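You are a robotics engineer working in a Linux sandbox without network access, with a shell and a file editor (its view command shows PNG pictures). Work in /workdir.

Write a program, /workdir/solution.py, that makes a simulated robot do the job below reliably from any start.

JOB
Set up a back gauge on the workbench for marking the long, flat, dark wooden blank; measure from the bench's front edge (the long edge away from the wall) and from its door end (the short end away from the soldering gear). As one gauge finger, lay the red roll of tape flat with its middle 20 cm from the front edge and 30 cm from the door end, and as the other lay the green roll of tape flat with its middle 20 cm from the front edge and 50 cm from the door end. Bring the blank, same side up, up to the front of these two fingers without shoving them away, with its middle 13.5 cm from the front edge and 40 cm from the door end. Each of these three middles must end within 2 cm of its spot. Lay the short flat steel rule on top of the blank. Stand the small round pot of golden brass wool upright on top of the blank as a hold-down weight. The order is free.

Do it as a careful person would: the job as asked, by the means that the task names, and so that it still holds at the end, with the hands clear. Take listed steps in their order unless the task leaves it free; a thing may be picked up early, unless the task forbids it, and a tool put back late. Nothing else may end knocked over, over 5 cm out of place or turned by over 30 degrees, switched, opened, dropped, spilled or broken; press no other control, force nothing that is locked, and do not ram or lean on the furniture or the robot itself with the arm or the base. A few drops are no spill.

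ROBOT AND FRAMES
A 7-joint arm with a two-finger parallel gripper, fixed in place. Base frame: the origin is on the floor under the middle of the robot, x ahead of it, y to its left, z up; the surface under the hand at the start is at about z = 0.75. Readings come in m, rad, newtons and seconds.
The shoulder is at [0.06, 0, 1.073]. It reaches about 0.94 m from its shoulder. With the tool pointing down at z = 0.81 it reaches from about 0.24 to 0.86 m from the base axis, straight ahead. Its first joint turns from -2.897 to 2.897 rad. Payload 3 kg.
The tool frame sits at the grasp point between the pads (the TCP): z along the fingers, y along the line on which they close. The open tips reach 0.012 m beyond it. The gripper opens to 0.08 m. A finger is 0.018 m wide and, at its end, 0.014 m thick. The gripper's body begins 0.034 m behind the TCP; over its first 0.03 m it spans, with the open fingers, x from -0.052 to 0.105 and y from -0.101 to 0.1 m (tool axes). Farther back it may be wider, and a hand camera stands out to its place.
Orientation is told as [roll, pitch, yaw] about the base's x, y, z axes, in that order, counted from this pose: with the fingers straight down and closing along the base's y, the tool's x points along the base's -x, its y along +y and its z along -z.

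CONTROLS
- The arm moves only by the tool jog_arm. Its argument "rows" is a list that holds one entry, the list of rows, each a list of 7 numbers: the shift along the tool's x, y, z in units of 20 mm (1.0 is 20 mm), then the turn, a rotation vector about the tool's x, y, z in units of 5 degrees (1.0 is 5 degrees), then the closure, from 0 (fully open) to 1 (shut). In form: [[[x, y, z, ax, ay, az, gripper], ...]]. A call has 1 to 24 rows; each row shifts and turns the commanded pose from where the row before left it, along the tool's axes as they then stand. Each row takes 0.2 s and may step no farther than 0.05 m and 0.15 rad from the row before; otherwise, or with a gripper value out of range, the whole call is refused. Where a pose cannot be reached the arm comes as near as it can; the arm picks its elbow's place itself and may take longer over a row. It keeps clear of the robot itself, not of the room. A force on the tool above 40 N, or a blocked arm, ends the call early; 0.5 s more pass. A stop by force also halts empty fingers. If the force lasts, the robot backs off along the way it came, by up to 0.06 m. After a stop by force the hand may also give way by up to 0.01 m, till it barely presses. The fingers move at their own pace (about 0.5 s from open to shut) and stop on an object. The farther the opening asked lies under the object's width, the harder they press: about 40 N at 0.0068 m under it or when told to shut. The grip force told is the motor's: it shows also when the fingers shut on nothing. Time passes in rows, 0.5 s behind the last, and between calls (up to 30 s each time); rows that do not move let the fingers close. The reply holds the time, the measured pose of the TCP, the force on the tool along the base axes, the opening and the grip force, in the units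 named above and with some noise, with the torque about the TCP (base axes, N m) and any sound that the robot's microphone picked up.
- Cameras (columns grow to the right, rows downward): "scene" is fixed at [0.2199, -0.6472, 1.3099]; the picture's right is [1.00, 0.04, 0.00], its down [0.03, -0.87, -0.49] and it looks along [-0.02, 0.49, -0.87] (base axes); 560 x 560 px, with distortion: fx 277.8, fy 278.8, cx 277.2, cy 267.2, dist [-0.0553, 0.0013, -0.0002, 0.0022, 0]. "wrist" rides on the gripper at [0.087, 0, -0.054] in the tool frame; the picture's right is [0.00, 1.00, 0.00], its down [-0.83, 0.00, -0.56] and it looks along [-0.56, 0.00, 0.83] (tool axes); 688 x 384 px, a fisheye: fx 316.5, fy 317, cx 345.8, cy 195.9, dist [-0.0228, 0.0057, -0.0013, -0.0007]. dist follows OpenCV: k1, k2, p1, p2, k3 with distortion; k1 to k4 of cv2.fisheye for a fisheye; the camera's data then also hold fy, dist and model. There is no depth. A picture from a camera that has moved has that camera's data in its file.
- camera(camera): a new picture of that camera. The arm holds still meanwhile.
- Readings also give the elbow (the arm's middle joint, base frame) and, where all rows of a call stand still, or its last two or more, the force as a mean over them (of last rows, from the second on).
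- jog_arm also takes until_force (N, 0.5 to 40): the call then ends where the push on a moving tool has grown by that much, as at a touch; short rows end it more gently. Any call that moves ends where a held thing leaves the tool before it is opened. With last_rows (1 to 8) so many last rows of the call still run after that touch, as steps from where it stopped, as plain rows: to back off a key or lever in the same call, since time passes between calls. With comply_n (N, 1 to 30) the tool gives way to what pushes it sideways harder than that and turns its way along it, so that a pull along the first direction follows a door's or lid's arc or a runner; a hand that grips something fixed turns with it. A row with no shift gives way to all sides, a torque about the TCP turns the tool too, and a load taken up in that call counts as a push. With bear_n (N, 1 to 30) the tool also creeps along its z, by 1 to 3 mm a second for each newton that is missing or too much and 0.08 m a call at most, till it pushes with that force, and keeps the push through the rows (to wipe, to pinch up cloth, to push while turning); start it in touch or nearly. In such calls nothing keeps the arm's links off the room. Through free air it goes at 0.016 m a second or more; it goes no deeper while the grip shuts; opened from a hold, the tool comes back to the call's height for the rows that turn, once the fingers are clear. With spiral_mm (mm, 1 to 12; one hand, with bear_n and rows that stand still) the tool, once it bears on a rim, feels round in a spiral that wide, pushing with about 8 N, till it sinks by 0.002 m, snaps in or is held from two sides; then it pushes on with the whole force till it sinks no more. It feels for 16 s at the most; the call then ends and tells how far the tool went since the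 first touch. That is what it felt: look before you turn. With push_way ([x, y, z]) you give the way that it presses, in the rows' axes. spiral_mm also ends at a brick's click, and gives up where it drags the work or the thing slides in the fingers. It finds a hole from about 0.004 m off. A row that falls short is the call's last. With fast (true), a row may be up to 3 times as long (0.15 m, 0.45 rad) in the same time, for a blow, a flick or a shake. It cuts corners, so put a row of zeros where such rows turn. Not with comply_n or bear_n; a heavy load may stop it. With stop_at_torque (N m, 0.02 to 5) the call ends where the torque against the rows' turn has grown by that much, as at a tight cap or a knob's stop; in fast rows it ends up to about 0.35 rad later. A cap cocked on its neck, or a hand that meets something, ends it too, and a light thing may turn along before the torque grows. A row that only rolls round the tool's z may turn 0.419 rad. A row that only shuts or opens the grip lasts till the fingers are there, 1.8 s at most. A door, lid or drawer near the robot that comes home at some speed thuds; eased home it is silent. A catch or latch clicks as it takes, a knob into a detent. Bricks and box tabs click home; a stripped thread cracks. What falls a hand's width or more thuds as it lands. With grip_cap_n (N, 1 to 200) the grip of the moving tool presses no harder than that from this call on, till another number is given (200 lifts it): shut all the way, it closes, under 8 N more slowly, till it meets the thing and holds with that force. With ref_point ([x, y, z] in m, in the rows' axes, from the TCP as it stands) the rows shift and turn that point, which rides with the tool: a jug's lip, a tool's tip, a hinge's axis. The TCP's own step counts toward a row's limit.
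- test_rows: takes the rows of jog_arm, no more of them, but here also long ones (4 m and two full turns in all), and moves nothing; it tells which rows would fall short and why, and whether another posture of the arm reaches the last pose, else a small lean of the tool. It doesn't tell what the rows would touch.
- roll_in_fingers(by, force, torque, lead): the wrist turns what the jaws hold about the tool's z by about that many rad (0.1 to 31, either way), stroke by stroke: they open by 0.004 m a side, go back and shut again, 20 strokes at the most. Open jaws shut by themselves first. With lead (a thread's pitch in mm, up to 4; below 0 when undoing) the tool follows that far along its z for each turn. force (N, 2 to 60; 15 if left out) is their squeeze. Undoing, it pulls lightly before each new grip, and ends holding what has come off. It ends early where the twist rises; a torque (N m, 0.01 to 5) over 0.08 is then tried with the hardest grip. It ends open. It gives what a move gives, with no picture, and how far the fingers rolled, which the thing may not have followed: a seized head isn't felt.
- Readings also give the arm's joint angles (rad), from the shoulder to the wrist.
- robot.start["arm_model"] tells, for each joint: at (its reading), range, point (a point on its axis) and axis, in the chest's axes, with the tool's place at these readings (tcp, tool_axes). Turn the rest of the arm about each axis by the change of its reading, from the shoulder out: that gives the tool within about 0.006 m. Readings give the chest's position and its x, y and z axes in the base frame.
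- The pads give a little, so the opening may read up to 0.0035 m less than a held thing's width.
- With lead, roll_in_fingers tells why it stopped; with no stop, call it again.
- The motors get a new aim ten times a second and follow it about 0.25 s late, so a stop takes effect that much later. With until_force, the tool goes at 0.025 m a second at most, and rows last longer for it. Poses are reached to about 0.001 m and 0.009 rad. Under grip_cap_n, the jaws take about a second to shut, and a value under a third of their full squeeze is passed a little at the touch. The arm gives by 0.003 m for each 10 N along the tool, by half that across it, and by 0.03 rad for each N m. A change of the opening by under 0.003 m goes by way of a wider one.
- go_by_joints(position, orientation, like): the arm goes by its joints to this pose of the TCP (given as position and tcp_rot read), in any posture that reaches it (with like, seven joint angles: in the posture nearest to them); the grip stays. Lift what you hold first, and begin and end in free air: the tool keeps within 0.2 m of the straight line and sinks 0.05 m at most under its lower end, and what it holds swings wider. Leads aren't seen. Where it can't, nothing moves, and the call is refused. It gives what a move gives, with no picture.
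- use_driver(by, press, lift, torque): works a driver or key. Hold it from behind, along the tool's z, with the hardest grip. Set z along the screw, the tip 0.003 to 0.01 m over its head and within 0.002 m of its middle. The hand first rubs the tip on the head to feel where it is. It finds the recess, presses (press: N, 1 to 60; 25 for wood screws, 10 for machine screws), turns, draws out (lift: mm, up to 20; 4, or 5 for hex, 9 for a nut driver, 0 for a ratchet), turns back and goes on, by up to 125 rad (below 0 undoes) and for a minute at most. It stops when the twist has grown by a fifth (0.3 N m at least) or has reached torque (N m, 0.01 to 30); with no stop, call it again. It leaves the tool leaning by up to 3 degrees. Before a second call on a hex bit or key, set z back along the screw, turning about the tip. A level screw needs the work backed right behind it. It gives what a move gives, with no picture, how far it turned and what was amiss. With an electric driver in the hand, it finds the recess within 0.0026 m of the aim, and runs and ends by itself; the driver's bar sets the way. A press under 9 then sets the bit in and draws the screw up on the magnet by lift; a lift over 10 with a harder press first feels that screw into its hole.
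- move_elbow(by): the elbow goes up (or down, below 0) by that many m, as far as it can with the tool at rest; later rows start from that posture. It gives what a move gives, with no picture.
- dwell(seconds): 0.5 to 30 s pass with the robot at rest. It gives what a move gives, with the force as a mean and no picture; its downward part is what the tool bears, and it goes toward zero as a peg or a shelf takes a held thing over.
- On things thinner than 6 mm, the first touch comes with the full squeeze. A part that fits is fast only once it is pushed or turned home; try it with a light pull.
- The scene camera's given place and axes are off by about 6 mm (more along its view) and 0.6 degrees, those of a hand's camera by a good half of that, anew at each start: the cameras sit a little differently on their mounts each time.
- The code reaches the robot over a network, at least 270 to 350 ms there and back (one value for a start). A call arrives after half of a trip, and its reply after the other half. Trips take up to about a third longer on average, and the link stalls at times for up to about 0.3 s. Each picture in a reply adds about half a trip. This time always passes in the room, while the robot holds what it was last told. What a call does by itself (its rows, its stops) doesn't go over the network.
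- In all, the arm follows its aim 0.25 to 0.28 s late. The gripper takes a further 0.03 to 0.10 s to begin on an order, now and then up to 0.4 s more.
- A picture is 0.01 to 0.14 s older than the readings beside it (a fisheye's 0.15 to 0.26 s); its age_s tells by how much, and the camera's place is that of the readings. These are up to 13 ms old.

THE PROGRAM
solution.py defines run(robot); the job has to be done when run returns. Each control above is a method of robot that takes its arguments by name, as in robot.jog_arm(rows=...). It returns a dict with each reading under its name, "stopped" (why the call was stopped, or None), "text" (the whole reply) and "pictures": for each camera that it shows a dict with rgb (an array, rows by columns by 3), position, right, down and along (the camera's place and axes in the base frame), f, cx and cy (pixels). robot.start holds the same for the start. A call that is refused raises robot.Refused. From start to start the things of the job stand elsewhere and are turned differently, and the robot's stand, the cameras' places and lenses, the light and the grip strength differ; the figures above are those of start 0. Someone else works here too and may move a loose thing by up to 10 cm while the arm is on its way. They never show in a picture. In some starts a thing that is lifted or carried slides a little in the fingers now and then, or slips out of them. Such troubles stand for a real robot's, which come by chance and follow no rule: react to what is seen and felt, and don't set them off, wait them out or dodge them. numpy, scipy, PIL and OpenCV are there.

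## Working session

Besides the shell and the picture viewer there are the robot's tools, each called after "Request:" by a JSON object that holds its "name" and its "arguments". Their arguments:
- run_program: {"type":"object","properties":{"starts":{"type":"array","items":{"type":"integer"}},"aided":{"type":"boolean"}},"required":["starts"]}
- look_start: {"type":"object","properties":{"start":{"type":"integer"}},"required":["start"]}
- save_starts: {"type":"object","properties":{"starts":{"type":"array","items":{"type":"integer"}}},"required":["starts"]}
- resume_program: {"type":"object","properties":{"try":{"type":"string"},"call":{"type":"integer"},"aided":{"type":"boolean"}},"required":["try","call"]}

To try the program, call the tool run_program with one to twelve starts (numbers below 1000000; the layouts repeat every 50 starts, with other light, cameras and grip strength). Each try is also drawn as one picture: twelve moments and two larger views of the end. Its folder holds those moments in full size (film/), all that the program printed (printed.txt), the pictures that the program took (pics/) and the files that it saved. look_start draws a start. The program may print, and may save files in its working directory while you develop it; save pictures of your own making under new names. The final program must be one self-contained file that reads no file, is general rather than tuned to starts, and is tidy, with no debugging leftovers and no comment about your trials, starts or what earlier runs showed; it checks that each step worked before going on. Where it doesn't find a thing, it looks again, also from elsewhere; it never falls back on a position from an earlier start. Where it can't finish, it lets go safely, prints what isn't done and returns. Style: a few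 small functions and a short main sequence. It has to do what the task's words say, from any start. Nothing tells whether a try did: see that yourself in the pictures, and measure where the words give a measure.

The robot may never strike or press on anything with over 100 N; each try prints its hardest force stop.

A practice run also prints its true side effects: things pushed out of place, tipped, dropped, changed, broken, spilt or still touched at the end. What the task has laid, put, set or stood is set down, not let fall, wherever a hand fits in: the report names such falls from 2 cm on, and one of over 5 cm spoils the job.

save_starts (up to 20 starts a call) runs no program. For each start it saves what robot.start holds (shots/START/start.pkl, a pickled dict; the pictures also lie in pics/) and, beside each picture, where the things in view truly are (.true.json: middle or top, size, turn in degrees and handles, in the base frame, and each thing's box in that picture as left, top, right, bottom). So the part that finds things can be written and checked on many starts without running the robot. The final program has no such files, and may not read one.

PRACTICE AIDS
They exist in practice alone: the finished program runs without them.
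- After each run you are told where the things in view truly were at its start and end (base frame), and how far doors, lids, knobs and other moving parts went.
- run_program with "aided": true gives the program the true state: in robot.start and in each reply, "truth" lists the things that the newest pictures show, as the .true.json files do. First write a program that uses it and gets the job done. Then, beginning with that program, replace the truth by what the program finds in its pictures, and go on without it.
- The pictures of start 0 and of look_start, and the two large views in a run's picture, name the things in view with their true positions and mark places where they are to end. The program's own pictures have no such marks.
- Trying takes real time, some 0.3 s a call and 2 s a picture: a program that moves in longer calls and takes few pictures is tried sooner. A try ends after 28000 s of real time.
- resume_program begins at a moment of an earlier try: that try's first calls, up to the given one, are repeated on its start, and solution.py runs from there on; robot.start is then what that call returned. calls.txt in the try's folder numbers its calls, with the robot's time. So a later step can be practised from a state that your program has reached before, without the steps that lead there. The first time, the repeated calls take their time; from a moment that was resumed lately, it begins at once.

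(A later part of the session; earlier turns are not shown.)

Request:
{"name": "run_program", "arguments": {"starts": [1,2,3,6,20,21,22,23,24,25], "aided": true}}

```text
start 1: the program ran to its end; ended at 276 s after 196 calls; force stops 0; side effects: none; picture: runs/013_start1/film.png
truly, at the start (base frame, m): insulating tape middle [0.72, 0.22, 0.759], turned -90.0 degrees; workbench front top [0.52, 0.18, 0.75], turned -90.0 degrees; insulating tape middle [0.72, 0.32, 0.759], turned -90.0 degrees; dark timber offcut middle [0.478, -0.068, 0.765], turned -90.0 degrees; steel rule middle [0.74, 0.13, 0.751], turned -90.0 degrees; brass wool tip cleaner middle [0.731, 0.103, 0.764], turned 110.0 degrees
truly, at the end (base frame, m): insulating tape middle [0.591, 0.4, 0.759], turned 180.0 degrees; workbench front top [0.52, 0.18, 0.75], turned -90.0 degrees; insulating tape middle [0.591, 0.2, 0.759], turned -180.0 degrees; dark timber offcut middle [0.525, 0.299, 0.765], turned -90.0 degrees; steel rule middle [0.74, 0.13, 0.751], turned -90.0 degrees; brass wool tip cleaner middle [0.731, 0.103, 0.764], turned 110.0 degrees; desoldering pump middle [0.823, 0.425, 0.759], turned -35.0 degrees; pump release button middle [0.839, 0.414, 0.771], slid to -0.0 (shut 0.0, open 0.002); tweezers leg middle [0.864, 0.259, 0.755], turned to -0.0 degrees (shut 0.0, open 4.0); steel tweezers middle [0.853, 0.258, 0.751], turned -173.0 degrees; pump plunger middle [0.858, 0.401, 0.763], slid to 0.034 (shut 0.0, open 0.036); blown fuse middle [0.888, 0.319, 0.756], turned -14.0 degrees; player front panel middle [0.822, 0.022, 0.789], turned -5.0 degrees; red test probe middle [0.896, 0.204, 0.755], turned -155.0 degrees; switcher chip middle [0.918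, 0.319, 0.756], turned -14.0 degrees; red test lead middle [0.916, 0.194, 0.763]
truly, parts that move: tweezers leg turns from 0 (shut) to 4 (open) degrees: -0 at the start, -0 to -0 on the way, -0 at the end; pump plunger slides from 0 (shut) to 36 (open) mm: 34 at the start, 34 to 34 on the way, 34 at the end; narrow ribbon cable turns from -12 (shut) to 80 (open) degrees: 2 at the start, 2 to 2 on the way, 2 at the end; pump release button slides from 0 (shut) to 2 (open) mm: -0 at the start, -0 to -0 on the way, -0 at the end; meter dial turns from 0 (shut) to 180 (open) degrees: 90 at the start, 90 to 90 on the way, 90 at the end; wide ribbon cable turns from -12 (shut) to 80 (open) degrees: -0 at the start, -0 to -0 on the way, -0 at the end
  LOST pot close 133.0 [0.603 0.342] 0.077 0.0
  result pot [0.231 0.206] 0.0
  LOST pot close 147.5 [0.602 0.341] 0.06 0.0001
  result pot [0.231 0.206] 0.0
  LOST pot close 161.7 [0.604 0.342] 0.058 0.0002
  result pot [0.231 0.206] 0.0
  LOST pot close 176.8 [0.603 0.34 ] 0.058 0.0
  result pot [0.231 0.206] 0.0
  LOST rule close 198.4 [0.585 0.351] 0.102 0.0127
  MOVED rule [0.586 0.351] -> [0.57 0.35] 0.0 tilt 0 at lost 202.1
  result rule [0.099 0.215] 0.0
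  LOST rule close 220.4 [0.581 0.352] 0.125 0.013
  MOVED rule [0.58  0.351] -> [0.57 0.35] 0.0 tilt 0 at lost 224.2
  result rule [0.099 0.215] 0.0
  LOST rule close 242.2 [0.581 0.351] 0.111 0.0129
  MOVED rule [0.582 0.352] -> [0.57 0.35] 0.0 tilt 0 at lost 246.1
  result rule [0.099 0.215] 0.0
  LOST rule close 263.6 [0.578 0.351] 0.114 0.0129
  MOVED rule [0.581 0.352] -> [0.57 0.35] 0.0 tilt 0 at lost 267.4
  result rule [0.099 0.215] 0.0

start 2: the program ran to its end; ended at 276 s after 181 calls; force stops 0; side effects: none; picture: runs/013_start2/film.png
truly, at the start (base frame, m): insulating tape middle [0.691, 0.177, 0.759], turned 76.0 degrees; workbench front top [0.47, 0.13, 0.75], turned -90.0 degrees; insulating tape middle [0.658, 0.263, 0.759], turned 84.0 degrees; dark timber offcut middle [0.434, 0.051, 0.765], turned -90.0 degrees; steel rule middle [0.69, 0.08, 0.751], turned -90.0 degrees; brass wool tip cleaner middle [0.72, 0.064, 0.764], turned 103.0 degrees
truly, at the end (base frame, m): insulating tape middle [0.539, 0.35, 0.759], turned -14.0 degrees; workbench front top [0.47, 0.13, 0.75], turned -90.0 degrees; insulating tape middle [0.54, 0.151, 0.759], turned -6.0 degrees; dark timber offcut middle [0.476, 0.251, 0.765], turned -90.0 degrees; steel rule middle [0.692, 0.08, 0.75], turned -90.0 degrees; brass wool tip cleaner middle [0.475, 0.286, 0.788], turned -76.0 degrees; desoldering pump middle [0.773, 0.375, 0.759], turned -35.0 degrees; pump release button middle [0.789, 0.364, 0.771], slid to -0.0 (shut 0.0, open 0.002); tweezers leg middle [0.814, 0.209, 0.755], turned to -0.0 degrees (shut 0.0, open 4.0); steel tweezers middle [0.803, 0.208, 0.751], turned -173.0 degrees; pump plunger middle [0.808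, 0.351, 0.763], slid to 0.034 (shut 0.0, open 0.036); blown fuse middle [0.838, 0.269, 0.756], turned -14.0 degrees; player front panel middle [0.772, -0.028, 0.789], turned -5.0 degrees; red test probe middle [0.846, 0.154, 0.755], turned -155.0 degrees; switcher chip middle [0.868, 0.269, 0.756], turned -14.0 degrees; red test lead middle [0.866, 0.144, 0.763]
truly, parts that move: tweezers leg turns from 0 (shut) to 4 (open) degrees: -0 at the start, -0 to -0 on the way, -0 at the end; pump plunger slides from 0 (shut) to 36 (open) mm: 34 at the start, 34 to 34 on the way, 34 at the end; narrow ribbon cable turns from -12 (shut) to 80 (open) degrees: 2 at the start, 2 to 2 on the way, 2 at the end; pump release button slides from 0 (shut) to 2 (open) mm: -0 at the start, -0 to -0 on the way, -0 at the end; meter dial turns from 0 (shut) to 180 (open) degrees: 90 at the start, 90 to 90 on the way, 90 at the end; wide ribbon cable turns from -12 (shut) to 80 (open) degrees: -0 at the start, -0 to -0 on the way, -0 at the end
  LOST pot close 130.1 [0.587 0.381] 0.04 0.0
  result pot [0.223 0.246] 0.0
  MOVED pot [0.364 0.135] -> [0.378 0.146] 0.036 tilt 1 at held pot 153.9
  MOVED pot [0.364 0.135] -> [0.377 0.147] 0.025 tilt 0 at check pot 160.7
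  result pot [0.013 0.012] 0.025
  LOST rule close 206.4 [0.576 0.352] 0.059 0.0134
  result rule [0.101 0.216] 0.0
  LOST rule close 225.7 [0.577 0.353] 0.058 0.013
  result rule [0.101 0.216] 0.0
  LOST rule close 244.7 [0.575 0.353] 0.064 0.0128
  result rule [0.101 0.216] 0.0
  LOST rule close 263.7 [0.576 0.354] 0.063 0.0127
  MOVED rule [0.578 0.355] -> [0.57  0.352] 0.0 tilt 0 at lost 267.3
  result rule [0.101 0.216] 0.0

start 3: the program ran to its end; ended at 191 s after 119 calls; force stops 0; side effects: none; picture: runs/013_start3/film.png
truly, at the start (base frame, m): insulating tape middle [0.353, 0.685, 0.759], turned 143.0 degrees; workbench front top [0.24, 0.495, 0.75], turned -45.0 degrees; insulating tape middle [0.283, 0.736, 0.759], turned -45.0 degrees; dark timber offcut middle [0.235, 0.411, 0.765], turned -45.0 degrees; steel rule middle [0.431, 0.615, 0.751], turned -45.0 degrees; brass wool tip cleaner middle [0.429, 0.603, 0.764], turned -68.0 degrees
truly, at the end (base frame, m): insulating tape middle [0.134, 0.703, 0.759], turned 53.0 degrees; workbench front top [0.24, 0.495, 0.75], turned -45.0 degrees; insulating tape middle [0.275, 0.559, 0.759], turned -136.0 degrees; dark timber offcut middle [0.158, 0.585, 0.765], turned -45.0 degrees; steel rule middle [0.207, 0.535, 0.776], turned 135.0 degrees; brass wool tip cleaner middle [0.132, 0.611, 0.788], turned 112.0 degrees; desoldering pump middle [0.281, 0.883, 0.759], turned 10.0 degrees; pump release button middle [0.3, 0.886, 0.771], slid to -0.0 (shut 0.0, open 0.002); tweezers leg middle [0.427, 0.795, 0.755], turned to -0.0 degrees (shut 0.0, open 4.0); steel tweezers middle [0.42, 0.786, 0.751], turned -128.0 degrees; pump plunger middle [0.322, 0.89,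 0.763], slid to 0.034 (shut 0.0, open 0.036); blown fuse middle [0.402, 0.854, 0.756], turned 31.0 degrees; player front panel middle [0.565, 0.597, 0.789], turned 40.0 degrees; black lead plug middle [0.548, 0.702, 0.789], turned -68.0 degrees; red lead plug middle [0.555, 0.685, 0.789], turned -68.0 degrees; red test probe middle [0.489, 0.778, 0.755], turned -110.0 degrees
truly, parts that move: tweezers leg turns from 0 (shut) to 4 (open) degrees: -0 at the start, -0 to -0 on the way, -0 at the end; pump release button slides from 0 (shut) to 2 (open) mm: -0 at the start, -0 to -0 on the way, -0 at the end; pump plunger slides from 0 (shut) to 36 (open) mm: 34 at the start, 34 to 34 on the way, 34 at the end; narrow ribbon cable turns from -12 (shut) to 80 (open) degrees: 2 at the start, 2 to 2 on the way, 2 at the end; meter dial turns from 0 (shut) to 180 (open) degrees: 90 at the start, 90 to 90 on the way, 90 at the end
  MOVED green tape [0.38  0.331] -> [0.45  0.347] 0.0 tilt 0 at hover green tape 62.5

start 6: the program ran to its end; ended at 191 s after 115 calls; force stops 0; side effects: none; picture: runs/013_start6/film.png
truly, at the start (base frame, m): insulating tape middle [0.38, 0.57, 0.759], turned 0.0 degrees; workbench front top [0.42, 0.37, 0.75], turned 0.0 degrees; insulating tape middle [0.28, 0.57, 0.759], turned 0.0 degrees; dark timber offcut middle [0.743, 0.363, 0.765], turned 0.0 degrees; steel rule middle [0.47, 0.59, 0.751], turned 0.0 degrees; brass wool tip cleaner middle [0.503, 0.519, 0.763], turned -3.0 degrees; desoldering pump middle [0.175, 0.673, 0.759], turned 55.0 degrees; pump release button middle [0.186, 0.689, 0.771], slid to -0.0 (shut 0.0, open 0.002); pump plunger middle [0.199, 0.708, 0.763], slid to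 0.034 (shut 0.0, open 0.036); tweezers leg middle [0.34, 0.714, 0.755], turned to -0.0 degrees (shut 0.0, open 4.0); steel tweezers middle [0.342, 0.703, 0.751], turned -83.0 degrees; blown fuse middle [0.28, 0.738, 0.756], turned 76.0 degrees
truly, at the end (base frame, m): insulating tape middle [0.2, 0.441, 0.759], turned -90.0 degrees; workbench front top [0.42, 0.37, 0.75], turned 0.0 degrees; insulating tape middle [0.4, 0.439, 0.759], turned -90.0 degrees; dark timber offcut middle [0.3, 0.376, 0.765], turned 0.0 degrees; steel rule middle [0.371, 0.375, 0.776], turned -180.0 degrees; brass wool tip cleaner middle [0.265, 0.376, 0.788], turned 177.0 degrees; desoldering pump middle [0.175, 0.673, 0.759], turned 55.0 degrees; pump release button middle [0.186, 0.689, 0.771], slid to -0.0 (shut 0.0, open 0.002); tweezers leg middle [0.34, 0.714, 0.755], turned to -0.0 degrees (shut 0.0, open 4.0); steel tweezers middle [0.342, 0.703, 0.751], turned -83.0 degrees; pump plunger middle [0.199, 0.708, 0.763], slid to 0.034 (shut 0.0, open 0.036); blown fuse middle [0.28, 0.738, 0.756], turned 76.0 degrees; player front panel middle [0.578, 0.672, 0.789], turned 85.0 degrees; black lead plug middle [0.492, 0.734, 0.789], turned -23.0 degrees; red lead plug middle [0.508, 0.727, 0.789], turned -23.0 degrees; red test probe middle [0.396, 0.746, 0.755], turned -65.0 degrees
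truly, parts that move: pump release button slides from 0 (shut) to 2 (open) mm: -0 at the start, -0 to -0 on the way, -0 at the end; pump plunger slides from 0 (shut) to 36 (open) mm: 34 at the start, 34 to 34 on the way, 34 at the end; tweezers leg turns from 0 (shut) to 4 (open) degrees: -0 at the start, -0 to -0 on the way, -0 at the end; narrow ribbon cable turns from -12 (shut) to 80 (open) degrees: 2 at the start, 2 to 2 on the way, 2 at the end; meter dial turns from 0 (shut) to 180 (open) degrees: 90 at the start, 90 to 90 on the way, 90 at the end

start 20: the program ran to its end; ended at 325 s after 200 calls; force stops 2, the hardest at 40 N; side effects: none; picture: runs/013_start20/film.png
truly, at the start (base frame, m): insulating tape middle [0.27, 0.598, 0.759], turned -122.0 degrees; workbench front top [0.17, 0.424, 0.75], turned -45.0 degrees; insulating tape middle [0.212, 0.665, 0.759], turned -45.0 degrees; dark timber offcut middle [0.462, 0.18, 0.765], turned -45.0 degrees; steel rule middle [0.35, 0.527, 0.751], turned -131.0 degrees; brass wool tip cleaner middle [0.382, 0.481, 0.763], turned -45.0 degrees
truly, at the end (base frame, m): insulating tape middle [0.064, 0.63, 0.759], turned 107.0 degrees; workbench front top [0.17, 0.424, 0.75], turned -45.0 degrees; insulating tape middle [0.205, 0.488, 0.759], turned 168.0 degrees; dark timber offcut middle [0.175, 0.409, 0.765], turned -45.0 degrees; steel rule middle [0.225, 0.359, 0.776], turned -45.0 degrees; brass wool tip cleaner middle [0.151, 0.433, 0.788], turned 132.0 degrees; desoldering pump middle [0.211, 0.812, 0.759], turned 10.0 degrees; pump release button middle [0.229, 0.816, 0.771], slid to -0.0 (shut 0.0, open 0.002); tweezers leg middle [0.357, 0.724,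 0.755], turned to -0.0 degrees (shut 0.0, open 4.0); steel tweezers middle [0.35, 0.715, 0.751], turned -128.0 degrees; pump plunger middle [0.252, 0.82, 0.763], slid to 0.034 (shut 0.0, open 0.036); blown fuse middle [0.331, 0.783, 0.756], turned 31.0 degrees; player front panel middle [0.495, 0.526, 0.789], turned 40.0 degrees; black lead plug middle [0.478, 0.631, 0.789], turned -68.0 degrees; red lead plug middle [0.484, 0.614, 0.789], turned -68.0 degrees; red test probe middle [0.418, 0.707, 0.755], turned -110.0 degrees
truly, parts that move: tweezers leg turns from 0 (shut) to 4 (open) degrees: -0 at the start, -0 to -0 on the way, -0 at the end; pump release button slides from 0 (shut) to 2 (open) mm: -0 at the start, -0 to -0 on the way, -0 at the end; pump plunger slides from 0 (shut) to 36 (open) mm: 34 at the start, 34 to 34 on the way, 34 at the end; narrow ribbon cable turns from -12 (shut) to 80 (open) degrees: 2 at the start, 2 to 2 on the way, 2 at the end; meter dial turns from 0 (shut) to 180 (open) degrees: 90 at the start, 90 to 90 on the way, 90 at the end
  LOST red tape carry 50.0 [0.338 0.227] 0.05 0.0001
  MOVED red tape [0.34  0.226] -> [0.382 0.261] 0.0 tilt 0 at lost 53.8
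  result red tape [0.0821 0.0608] 0.0
  MOVED green tape [0.379 0.33 ] -> [0.43 0.34] 0.0 tilt 0 at hover red tape 57.4
  MOVED green tape [0.43 0.34] -> [0.452 0.345] 0.0 tilt 0 at held red tape 71.8
  LOST green tape carry 94.7 [0.488 0.239] 0.049 0.0001
  MOVED green tape [0.489 0.239] -> [0.474 0.289] 0.0 tilt 0 at lost 98.6
  result green tape [-0.026   0.0891] 0.0
  LOST green tape carry 113.9 [0.493 0.224] 0.05 0.0
  MOVED green tape [0.495 0.225] -> [0.485 0.254] 0.0 tilt 0 at lost 117.8
  result green tape [-0.0154  0.0545] 0.0
  MOVED blank [0.4   0.135] -> [0.534 0.124] 0.015 tilt 0 at held blank 165.3
  down blank False 0.0031
  MOVED blank [0.4   0.135] -> [0.534 0.123] 0.0 tilt 0 at check blank 173.9
  result blank [ 0.1341 -0.0121] 0.0
  BLOCKED blank 0.03090000000000004
  result blank [ 0.1341 -0.0121] 0.0
  BLOCKED blank 0.03090000000000004
  result blank [ 0.1341 -0.0121] 0.0
  BLOCKED blank 0.031299999999999994
  result blank [ 0.1341 -0.0121] 0.0
  down pot True 0.0025
  MOVED rule [0.43 0.32] -> [0.446 0.324] 0.0 tilt 0 at dragged 282.5

start 21: the program ran to its end; ended at 221 s after 136 calls; force stops 0; side effects: none; picture: runs/013_start21/film.png
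truly, at the start (base frame, m): insulating tape middle [0.36, 0.687, 0.759], turned 124.0 degrees; workbench front top [0.24, 0.495, 0.75], turned -45.0 degrees; insulating tape middle [0.283, 0.736, 0.759], turned -45.0 degrees; dark timber offcut middle [0.622, 0.234, 0.765], turned -45.0 degrees; steel rule middle [0.431, 0.615, 0.751], turned -45.0 degrees; brass wool tip cleaner middle [0.411, 0.595, 0.764], turned 50.0 degrees; player front panel middle [0.565, 0.597, 0.789], turned 40.0 degrees; large cross screwdriver middle [0.564, 0.531, 0.795], turned -133.0 degrees; red lead plug middle [0.555, 0.685, 0.789], turned -68.0 degrees; black lead plug middle [0.548, 0.702, 0.789], turned -68.0 degrees; tweezers leg middle [0.427, 0.795, 0.755], turned to -0.0 degrees (shut 0.0, open 4.0); steel tweezers middle [0.42, 0.786, 0.751], turned -128.0 degrees; player top cover middle [0.641, 0.543, 0.765], turned -50.0 degrees; meter dial middle [0.588, 0.718, 0.796], turned to 90.0 degrees (shut 0.0, open 180.0); red test probe middle [0.489, 0.778, 0.755], turned -110.0 degrees; red test lead middle [0.51, 0.786, 0.763]
truly, at the end (base frame, m): insulating tape middle [0.135, 0.7, 0.759], turned 34.0 degrees; workbench front top [0.24, 0.495, 0.75], turned -45.0 degrees; insulating tape middle [0.272, 0.573, 0.759], turned -87.0 degrees; dark timber offcut middle [0.159, 0.584, 0.765], turned -45.0 degrees; steel rule middle [0.209, 0.534, 0.776], turned 135.0 degrees; brass wool tip cleaner middle [0.134, 0.61, 0.788], turned -130.0 degrees; desoldering pump middle [0.281, 0.883, 0.759], turned 10.0 degrees; pump release button middle [0.3, 0.886, 0.771], slid to -0.0 (shut 0.0, open 0.002); tweezers leg middle [0.427, 0.795, 0.755], turned to -0.0 degrees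 (shut 0.0, open 4.0); steel tweezers middle [0.42, 0.786, 0.751], turned -128.0 degrees; pump plunger middle [0.322, 0.89, 0.763], slid to 0.034 (shut 0.0, open 0.036); blown fuse middle [0.402, 0.854, 0.756], turned 31.0 degrees; player front panel middle [0.565, 0.597, 0.789], turned 40.0 degrees; black lead plug middle [0.548, 0.702, 0.789], turned -68.0 degrees; red lead plug middle [0.555, 0.685, 0.789], turned -68.0 degrees; red test probe middle [0.489, 0.778, 0.755], turned -110.0 degrees
truly, parts that move: tweezers leg turns from 0 (shut) to 4 (open) degrees: -0 at the start, -0 to -0 on the way, -0 at the end; meter dial turns from 0 (shut) to 180 (open) degrees: 90 at the start, 90 to 90 on the way, 90 at the end; pump plunger slides from 0 (shut) to 36 (open) mm: 34 at the start, 34 to 34 on the way, 34 at the end; narrow ribbon cable turns from -12 (shut) to 80 (open) degrees: 2 at the start, 2 to 2 on the way, 2 at the end; pump release button slides from 0 (shut) to 2 (open) mm: -0 at the start, -0 to -0 on the way, -0 at the end; wide ribbon cable turns from -12 (shut) to 80 (open) degrees: -0 at the start, -0 to -0 on the way, -0 at the end
  down green tape True 0.005
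  MOVED green tape [0.499 0.201] -> [0.487 0.208] 0.0 tilt 0 at held blank 105.8
  MOVED blank [0.4   0.135] -> [0.431 0.11 ] 0.0 tilt 0 at held blank 105.8
  down blank True 0.0162
  MOVED blank [0.4   0.135] -> [0.431 0.11 ] 0.0 tilt 0 at check blank 113.9
  result blank [ 0.0309 -0.0248] 0.0

start 22: the program crashed; ended at 220 s after 145 calls; force stops 1, the hardest at 40 N; side effects: none; picture: runs/013_start22/film.png
truly, at the start (base frame, m): insulating tape middle [0.335, 0.653, 0.759], turned -152.0 degrees; workbench front top [0.205, 0.46, 0.75], turned -45.0 degrees; insulating tape middle [0.283, 0.731, 0.759], turned -142.0 degrees; dark timber offcut middle [0.176, 0.343, 0.765], turned -45.0 degrees; steel rule middle [0.396, 0.58, 0.751], turned -45.0 degrees; brass wool tip cleaner middle [0.414, 0.575, 0.764], turned -128.0 degrees
truly, at the end (base frame, m): insulating tape middle [0.099, 0.665, 0.759], turned 33.0 degrees; workbench front top [0.205, 0.46, 0.75], turned -45.0 degrees; insulating tape middle [0.24, 0.524, 0.759], turned 128.0 degrees; dark timber offcut middle [0.153, 0.493, 0.765], turned -46.0 degrees; steel rule middle [0.396, 0.58, 0.751], turned -45.0 degrees; brass wool tip cleaner middle [0.414, 0.575, 0.764], turned -128.0 degrees; player front panel middle [0.53, 0.562, 0.789], turned 40.0 degrees; tweezers leg middle [0.392, 0.759, 0.755], turned to -0.0 degrees (shut 0.0, open 4.0); steel tweezers middle [0.385, 0.751, 0.751], turned -128.0 degrees; large cross screwdriver middle [0.529, 0.495, 0.795], turned -133.0 degrees; red lead plug middle [0.52, 0.65, 0.789], turned -68.0 degrees; black lead plug middle [0.513, 0.666, 0.789], turned -68.0 degrees; desoldering pump middle [0.246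, 0.848, 0.759], turned 10.0 degrees; red test probe middle [0.454, 0.743, 0.755], turned -110.0 degrees; player top cover middle [0.606, 0.507, 0.765], turned -50.0 degrees; black test probe middle [0.472, 0.734, 0.755], turned -110.0 degrees
truly, parts that move: tweezers leg turns from 0 (shut) to 4 (open) degrees: -0 at the start, -0 to -0 on the way, -0 at the end; pump plunger slides from 0 (shut) to 36 (open) mm: 34 at the start, 34 to 34 on the way, 34 at the end; narrow ribbon cable turns from -12 (shut) to 80 (open) degrees: 2 at the start, 2 to 2 on the way, 2 at the end; pump release button slides from 0 (shut) to 2 (open) mm: -0 at the start, -0 to -0 on the way, -0 at the end; meter dial turns from 0 (shut) to 180 (open) degrees: 90 at the start, 90 to 90 on the way, 90 at the end
  LOST red tape carry 54.9 [0.323 0.22 ] 0.048 0.0
  MOVED red tape [0.324 0.22 ] -> [0.385 0.276] 0.0 tilt 0 at lost 58.9
  result red tape [0.0849 0.0764] 0.0
  LOST red tape carry 74.4 [0.3   0.199] 0.048 0.0
  MOVED red tape [0.3   0.199] -> [0.338 0.235] 0.0 tilt 0 at lost 78.5
  result red tape [0.0383 0.0354] 0.0
  MOVED blank [0.4   0.135] -> [0.53  0.054] 0.012 tilt 0 at held blank 151.7
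  down blank False 0.0025
  MOVED blank [0.4   0.135] -> [0.53  0.052] 0.0 tilt 0 at check blank 159.1
  result blank [ 0.1299 -0.0828] 0.0
  MOVED blank [0.4   0.135] -> [0.528 0.056] 0.014 tilt 0 at held blank 180.2
  down blank False 0.0011
  MOVED blank [0.4   0.135] -> [0.529 0.056] 0.0 tilt 0 at check blank 187.6
  result blank [ 0.1292 -0.0792] 0.0
  MOVED blank [0.529 0.056] -> [0.47  0.118] 0.0 tilt 0 at hover blank 193.3
  MOVED blank [0.47  0.118] -> [0.458 0.12 ] 0.0 tilt 0 at hover blank 195.4
  BLOCKED blank 0.03639999999999999
  result blank [ 0.0578 -0.0149] 0.0
  BLOCKED blank 0.0131
  result blank [ 0.0599 -0.0184] 0.0
Traceback (most recent call last):
  File "solution.py", line 239, in run
    j.transfer(th);e=np.linalg.norm(j.seen[th].xy-j.goal(th).xy)
    ~~~~~~~~~~^^^^
  File "solution.py", line 193, in transfer
    a.move(xy,h+p.level,hd,lean);self.look('hover '+th.name)
    ~~~~~~^^^^^^^^^^^^^^^^^^^^^^
  File "solution.py", line 94, in move
    return all(self.jog(poses[first:first + 24], options) for first in range(0, count, 24))
  File "solution.py", line 94, in <genexpr>
    return all(self.jog(poses[first:first + 24], options) for first in range(0, count, 24))
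               ~~~~~~~~^^^^^^^^^^^^^^^^^^^^^^^^^^^^^^^^^^
  File "solution.py", line 103, in jog
    self.state = self.robot.jog_arm(rows=[np.array(rows).tolist()], **options)
                 ~~~~~~~~~~~~~~~~~~^^^^^^^^^^^^^^^^^^^^^^^^^^^^^^^^^^^^^^^^^^^
Refused: row 1 steps farther than a row can; nothing moved

start 23: the program ran to its end; ended at 195 s after 117 calls; force stops 0; side effects: none; picture: runs/013_start23/film.png
truly, at the start (base frame, m): insulating tape middle [0.665, -0.283, 0.759], turned -135.0 degrees; workbench front top [0.495, -0.17, 0.75], turned -135.0 degrees; insulating tape middle [0.717, -0.194, 0.759], turned -124.0 degrees; dark timber offcut middle [0.21, -0.341, 0.765], turned -135.0 degrees; steel rule middle [0.615, -0.361, 0.751], turned -135.0 degrees; brass wool tip cleaner middle [0.551, -0.382, 0.764], turned -135.0 degrees; soldering iron middle [0.327, -0.688, 0.789], turned -45.0 degrees; solder reel middle [0.253, -0.717, 0.761], turned -45.0 degrees; iron stand middle [0.335, -0.696, 0.779], turned -135.0 degrees; player top cover middle [0.542, -0.571, 0.765], turned -140.0 degrees; cleaning dish middle [0.437, -0.694, 0.76], turned -135.0 degrees; large cross screwdriver middle [0.531, -0.494, 0.795], turned 137.0 degrees; iron cord middle [0.19, -0.786, 0.755]; player front panel middle [0.597, -0.495, 0.789], turned -50.0 degrees; white vape middle [0.554, -0.627, 0.791], turned -121.0 degrees
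truly, at the end (base frame, m): insulating tape middle [0.699, -0.063, 0.759], turned 135.0 degrees; workbench front top [0.495, -0.17, 0.75], turned -135.0 degrees; insulating tape middle [0.559, -0.206, 0.759], turned 146.0 degrees; dark timber offcut middle [0.584, -0.089, 0.765], turned -135.0 degrees; steel rule middle [0.535, -0.14, 0.776], turned 45.0 degrees; brass wool tip cleaner middle [0.608, -0.065, 0.788], turned 45.0 degrees; desoldering pump middle [0.883, -0.211, 0.759], turned -80.0 degrees; pump release button middle [0.886, -0.229, 0.771], slid to -0.0 (shut 0.0, open 0.002); tweezers leg middle [0.795, -0.357, 0.755], turned to -0.0 degrees (shut 0.0, open 4.0); steel tweezers middle [0.786, -0.35, 0.751], turned 142.0 degrees; pump plunger middle [0.89, -0.252, 0.763], slid to 0.034 (shut 0.0, open 0.036); blown fuse middle [0.854, -0.331, 0.756], turned -59.0 degrees; player front panel middle [0.597, -0.495, 0.789], turned -50.0 degrees; red test probe middle [0.778, -0.418, 0.755], turned 160.0 degrees; switcher chip middle [0.875, -0.353, 0.756], turned -59.0 degrees; red test lead middle [0.785, -0.439, 0.763]
truly, parts that move: tweezers leg turns from 0 (shut) to 4 (open) degrees: -0 at the start, -0 to -0 on the way, -0 at the end; pump plunger slides from 0 (shut) to 36 (open) mm: 34 at the start, 34 to 34 on the way, 34 at the end; narrow ribbon cable turns from -12 (shut) to 80 (open) degrees: 2 at the start, 2 to 2 on the way, 2 at the end; pump release button slides from 0 (shut) to 2 (open) mm: -0 at the start, -0 to -0 on the way, -0 at the end; meter dial turns from 0 (shut) to 180 (open) degrees: 90 at the start, 90 to 90 on the way, 90 at the end; wide ribbon cable turns from -12 (shut) to 80 (open) degrees: -0 at the start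, -0 to -0 on the way, -0 at the end

start 24: the program crashed; ended at 283 s after 205 calls; force stops 3, the hardest at 40 N; side effects: none; picture: runs/013_start24/film.png
truly, at the start (base frame, m): insulating tape middle [0.318, 0.7, 0.759], turned -45.0 degrees; workbench front top [0.205, 0.53, 0.75], turned -45.0 degrees; insulating tape middle [0.247, 0.771, 0.759], turned -45.0 degrees; dark timber offcut middle [0.34, 0.284, 0.765], turned -45.0 degrees; steel rule middle [0.396, 0.651, 0.751], turned -45.0 degrees; brass wool tip cleaner middle [0.409, 0.655, 0.764], turned 175.0 degrees
truly, at the end (base frame, m): insulating tape middle [0.099, 0.736, 0.759], turned -135.0 degrees; workbench front top [0.205, 0.53, 0.75], turned -45.0 degrees; insulating tape middle [0.241, 0.594, 0.759], turned -78.0 degrees; dark timber offcut middle [0.224, 0.431, 0.765], turned -47.0 degrees; steel rule middle [0.396, 0.651, 0.751], turned -45.0 degrees; brass wool tip cleaner middle [0.409, 0.655, 0.764], turned 175.0 degrees; player front panel middle [0.53, 0.633, 0.789], turned 40.0 degrees; large cross screwdriver middle [0.529, 0.566, 0.795], turned -133.0 degrees; red lead plug middle [0.519, 0.721, 0.789], turned -68.0 degrees; player top cover middle [0.606, 0.578, 0.765], turned -50.0 degrees; black lead plug middle [0.513, 0.737, 0.789], turned -68.0 degrees
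truly, parts that move: tweezers leg turns from 0 (shut) to 4 (open) degrees: -0 at the start, -0 to -0 on the way, -0 at the end; pump plunger slides from 0 (shut) to 36 (open) mm: 34 at the start, 34 to 34 on the way, 34 at the end; narrow ribbon cable turns from -12 (shut) to 80 (open) degrees: 2 at the start, 2 to 2 on the way, 2 at the end; pump release button slides from 0 (shut) to 2 (open) mm: -0 at the start, -0 to -0 on the way, -0 at the end; meter dial turns from 0 (shut) to 180 (open) degrees: 90 at the start, 90 to 90 on the way, 90 at the end; wide ribbon cable turns from -12 (shut) to 80 (open) degrees: -0 at the start, -0 to -0 on the way, -0 at the end
D blank [0.4   0.135] -> [0.606 0.076] 0.015 tilt 0 at held blank 177.7
  down blank False 0.0021
  MOVED blank [0.4   0.135] -> [0.605 0.075] 0.0 tilt 0 at check blank 184.3
  result blank [ 0.2049 -0.0602] 0.0
  MOVED blank [0.4   0.135] -> [0.603 0.073] 0.015 tilt 0 at held blank 206.0
  down blank False 0.0026
  MOVED blank [0.4   0.135] -> [0.603 0.073] 0.0 tilt 0 at check blank 213.3
  result blank [ 0.2034 -0.0616] 0.0
  LOST pot close 224.0 [0.592 0.07 ] 0.04 0.0001
  MOVED pot [0.591 0.072] -> [0.576 0.363] 0.0 tilt 2 at lost 227.8
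  result pot [-0.0027  0.2881] 0.0
  BLOCKED pot 0.041200000000000014
  result pot [-0.0027  0.2881] 0.0
  LOST pot close 249.5 [0.58  0.049] 0.069 0.0001
  MOVED pot [0.579 0.056] -> [0.576 0.363] 0.0 tilt 2 at lost 253.4
  result pot [-0.0027  0.2881] 0.0
  LOST pot close 265.4 [0.575 0.049] 0.093 0.0
  MOVED pot [0.575 0.053] -> [0.576 0.363] 0.0 tilt 2 at lost 269.4
  result pot [-0.0027  0.2881] 0.0
Traceback (most recent call last):
  File "solution.py", line 239, in run
    j.transfer(th);e=np.linalg.norm(j.seen[th].xy-j.goal(th).xy)
    ~~~~~~~~~~^^^^
  File "solution.py", line 200, in transfer
    a.jaws(0.036);a.move(xy,p.level+0.045,hd,lean);a.feel_down(p.level+0.008);z=a.height
                                                   ~~~~~~~~~~~^^^^^^^^^^^^^^^
  File "solution.py", line 115, in feel_down
    return not self.move(height=height, step=step, until_force=force)
               ~~~~~~~~~^^^^^^^^^^^^^^^^^^^^^^^^^^^^^^^^^^^^^^^^^^^^^
  File "solution.py", line 94, in move
    return all(self.jog(poses[first:first + 24], options) for first in range(0, count, 24))
  File "solution.py", line 94, in <genexpr>
    return all(self.jog(poses[first:first + 24], options) for first in range(0, count, 24))
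               ~~~~~~~~^^^^^^^^^^^^^^^^^^^^^^^^^^^^^^^^^^
  File "solution.py", line 103, in jog
    self.state = self.robot.jog_arm(rows=[np.array(rows).tolist()], **options)
                 ~~~~~~~~~~~~~~~~~~^^^^^^^^^^^^^^^^^^^^^^^^^^^^^^^^^^^^^^^^^^^
Refused: row 1 steps farther than a row can; nothing moved

start 25: the program ran to its end; ended at 197 s after 117 calls; force stops 0; side effects: none; picture: runs/013_start25/film.png
truly, at the start (base frame, m): insulating tape middle [0.67, 0.22, 0.759], turned -90.0 degrees; workbench front top [0.47, 0.18, 0.75], turned -90.0 degrees; insulating tape middle [0.67, 0.32, 0.759], turned -90.0 degrees; dark timber offcut middle [0.392, 0.131, 0.765], turned -90.0 degrees; steel rule middle [0.69, 0.13, 0.751], turned -90.0 degrees; brass wool tip cleaner middle [0.72, 0.115, 0.764], turned -6.0 degrees
truly, at the end (base frame, m): insulating tape middle [0.54, 0.4, 0.759], turned 180.0 degrees; workbench front top [0.47, 0.18, 0.75], turned -90.0 degrees; insulating tape middle [0.54, 0.2, 0.759], turned 180.0 degrees; dark timber offcut middle [0.476, 0.301, 0.765], turned -90.0 degrees; steel rule middle [0.476, 0.23, 0.776], turned 90.0 degrees; brass wool tip cleaner middle [0.476, 0.336, 0.788], turned 173.0 degrees; desoldering pump middle [0.773, 0.425, 0.759], turned -35.0 degrees; pump release button middle [0.789, 0.414, 0.771], slid to -0.0 (shut 0.0, open 0.002); tweezers leg middle [0.814, 0.259, 0.755], turned to -0.0 degrees (shut 0.0, open 4.0); steel tweezers middle [0.803, 0.258, 0.751], turned -173.0 degrees; pump plunger middle [0.808, 0.401, 0.763], slid to 0.034 (shut 0.0, open 0.036); blown fuse middle [0.838, 0.319, 0.756], turned -14.0 degrees; player front panel middle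 [0.772, 0.022, 0.789], turned -5.0 degrees; black lead plug middle [0.834, 0.108, 0.789], turned -113.0 degrees; red lead plug middle [0.827, 0.092, 0.789], turned -113.0 degrees; red test probe middle [0.846, 0.204, 0.755], turned -155.0 degrees
truly, parts that move: tweezers leg turns from 0 (shut) to 4 (open) degrees: -0 at the start, -0 to -0 on the way, -0 at the end; pump plunger slides from 0 (shut) to 36 (open) mm: 34 at the start, 34 to 34 on the way, 34 at the end; narrow ribbon cable turns from -12 (shut) to 80 (open) degrees: 2 at the start, 2 to 2 on the way, 2 at the end; pump release button slides from 0 (shut) to 2 (open) mm: -0 at the start, -0 to -0 on the way, -0 at the end; meter dial turns from 0 (shut) to 180 (open) degrees: 90 at the start, 90 to 90 on the way, 90 at the end; wide ribbon cable turns from -12 (shut) to 80 (open) degrees: -0 at the start, -0 to -0 on the way, -0 at the end
  MOVED rule [0.57 0.35] -> [0.556 0.333] 0.0 tilt 0 at held pot 141.2
```

```bash
cd /workdir && ls && ls dev runs && cat dev/p_arm.py
```

```text
dev
pics
runs
shots
solution.py
start0
dev:
arm.py
geo.py
head.py
m.png
m2.png
mont.py
mt.py
p_arm.py
p_job0.py
scene_0.png
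scene_12.png
scene_18.png
scene_24.png
scene_6.png
t1.py
truth.py

runs:
002_start1
004_start4
005_start4
006_start4
007_start4
008_start6
009_start6
010_start6
011_start18
012_start0
012_start8
013_start1
013_start2
013_start20
013_start21
013_start22
013_start23
013_start24
013_start25
013_start3
013_start6
"""Set up a back gauge on the workbench: two rolls of tape, the blank, a rule and a pot on top."""
from collections import namedtuple

import cv2
import numpy as np
from scipy.optimize import least_squares, minimize
from scipy.spatial.transform import Rotation

BENCH_Z = 0.75
SHOULDER = np.array([0.06, 0.0])
TOOL_DOWN = Rotation.from_euler("y", np.pi)
OPEN = 0.08
TIP = 0.012  # the finger tips reach this far beyond the TCP

# size: length, width and height; hold: the width between the pads; grip_height: the TCP over the
# thing's underside; lift: how high it is carried; spot: from the door end and from the front edge,
# or for a load, along the blank from its middle.
Thing = namedtuple("Thing", "name size hold grip_height lift spot")
RED = Thing("red tape", (0.062, 0.062, 0.019), 0.062, 0.016, 0.033, (0.30, 0.20))
GREEN = Thing("green tape", (0.062, 0.062, 0.019), 0.062, 0.016, 0.033, (0.50, 0.20))
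BLANK = Thing("blank", (0.303, 0.055, 0.030), 0.040, 0.015, 0.015, (0.40, 0.135))
POT = Thing("pot", (0.056, 0.056, 0.026), 0.056, 0.020, 0.037, (-0.035, 0.0))
RULE = Thing("rule", (0.100, 0.018, 0.001), 0.018, 0.013, 0.037, (0.070, 0.0))
THINGS = (RED, GREEN, BLANK, POT, RULE)
LOADS = (POT, RULE)
BAR_TOP = 0.025  # the blank is a flat bar with a wider, slightly higher head at one end


class Trouble(Exception):
    """The job cannot go on."""


def unit(angle):
    return np.array([np.cos(angle), np.sin(angle)])


def wrap(angle, period=2 * np.pi):
    return (angle + period / 2) % period - period / 2


class Pose(namedtuple("Pose", "xy angle level", defaults=(0.0, 0.0))):
    """A place and direction in the base frame; level is the height of an underside over the bench."""

    def at(self, along, across=0.0):
        return (self.xy + np.multiply.outer(along, unit(self.angle))
                + np.multiply.outer(across, unit(self.angle + np.pi / 2)))

    def local(self, xy):
        return (xy - self.xy) @ np.array([unit(self.angle), unit(self.angle + np.pi / 2)]).T


# ---------------------------------------------------------------- the arm

def bearing(xy):
    return np.arctan2(xy[1] - SHOULDER[1], xy[0] - SHOULDER[0])


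def wrist_turn(heading, xy):
    """The turn of the wrist for this heading, counted from pointing away from the shoulder."""
    return wrap(heading - bearing(xy) - np.pi / 4) + np.pi / 4


def can_turn(heading, xy):
    return np.radians(-114) < wrist_turn(heading, xy) < np.radians(200)


class Arm:
    """Moves the hand by place, height over the bench, heading (the way that its camera looks)
    and lean (the finger tips ahead of the wrist)."""

    def __init__(self, robot):
        self.robot, self.state, self.closure = robot, robot.start, 0.0
        self.aim, self.turn = self.measured()

    def measured(self):
        return np.array(self.state["position"], float), Rotation.from_euler("xyz", self.state["tcp_rot"])

    xy = property(lambda self: self.measured()[0][:2])
    height = property(lambda self: self.state["position"][2] - BENCH_Z)
    heading = property(lambda self: self.state["tcp_rot"][2])
    gap = property(lambda self: self.state["finger_gap"])

    def move(self, xy=None, height=None, heading=None, lean=None, step=0.045, **options):
        """Goes in a straight line; what is left out stays. Tells whether it got to the end."""
        yaw, pitch, _ = self.turn.as_euler("ZYX")
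        xy = self.aim[:2] if xy is None else xy
        heading = yaw if heading is None else heading
        start = np.array([*self.aim, bearing(self.aim) + wrist_turn(yaw, self.aim), pitch])
        end = np.array([*xy, self.aim[2] if height is None else BENCH_Z + height,
                        bearing(xy) + wrist_turn(heading, xy), pitch if lean is None else -lean])
        shift, turn = np.linalg.norm((end - start)[:3]), np.linalg.norm((end - start)[3:])
        count = int(np.ceil(max(shift / step, turn / min(0.13, 8 * step), 1)))
        poses = np.linspace(start, end, count + 1)[1:]
        return all(self.jog(poses[first:first + 24], options) for first in range(0, count, 24))

    def jog(self, poses, options):
        rows = []
        for pose in poses:
            turn, to_tool = Rotation.from_euler("ZY", pose[3:]), (self.turn * TOOL_DOWN).inv()
            rows.append([*to_tool.apply(pose[:3] - self.aim) / 0.02,
                         *(to_tool * turn * TOOL_DOWN).as_rotvec() / np.radians(5), self.closure])
            self.aim, self.turn = pose[:3], turn
        self.state = self.robot.jog_arm(rows=[np.array(rows).tolist()], **options)
        self.follow(1.0 if self.state["stopped"] else 0.25)
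        return not self.state["stopped"]

    def follow(self, share):
        """Rows count from the commanded pose, which a stop sets back to where the tool is."""
        point, turn = self.measured()
        self.aim = self.aim + share * (point - self.aim)
        self.turn = Rotation.from_rotvec(share * (turn * self.turn.inv()).as_rotvec()) * self.turn

    def feel_down(self, height, force=3.0, step=0.002):
        """Sinks slowly toward this height, and tells whether it met something."""
        return not self.move(height=height, step=step, until_force=force)

    def jaws(self, gap, force=200):
        self.closure = 1 - gap / OPEN
        for _ in range(3):
            self.state = self.robot.jog_arm(rows=[[[0] * 6 + [self.closure]]], grip_cap_n=force)
            if not self.state["stopped"]:
                break
            self.follow(1.0)

    def holds(self, thing):
        return abs(self.gap - thing.hold + 0.001) < 0.004 and self.state["finger_force"] > 3
```

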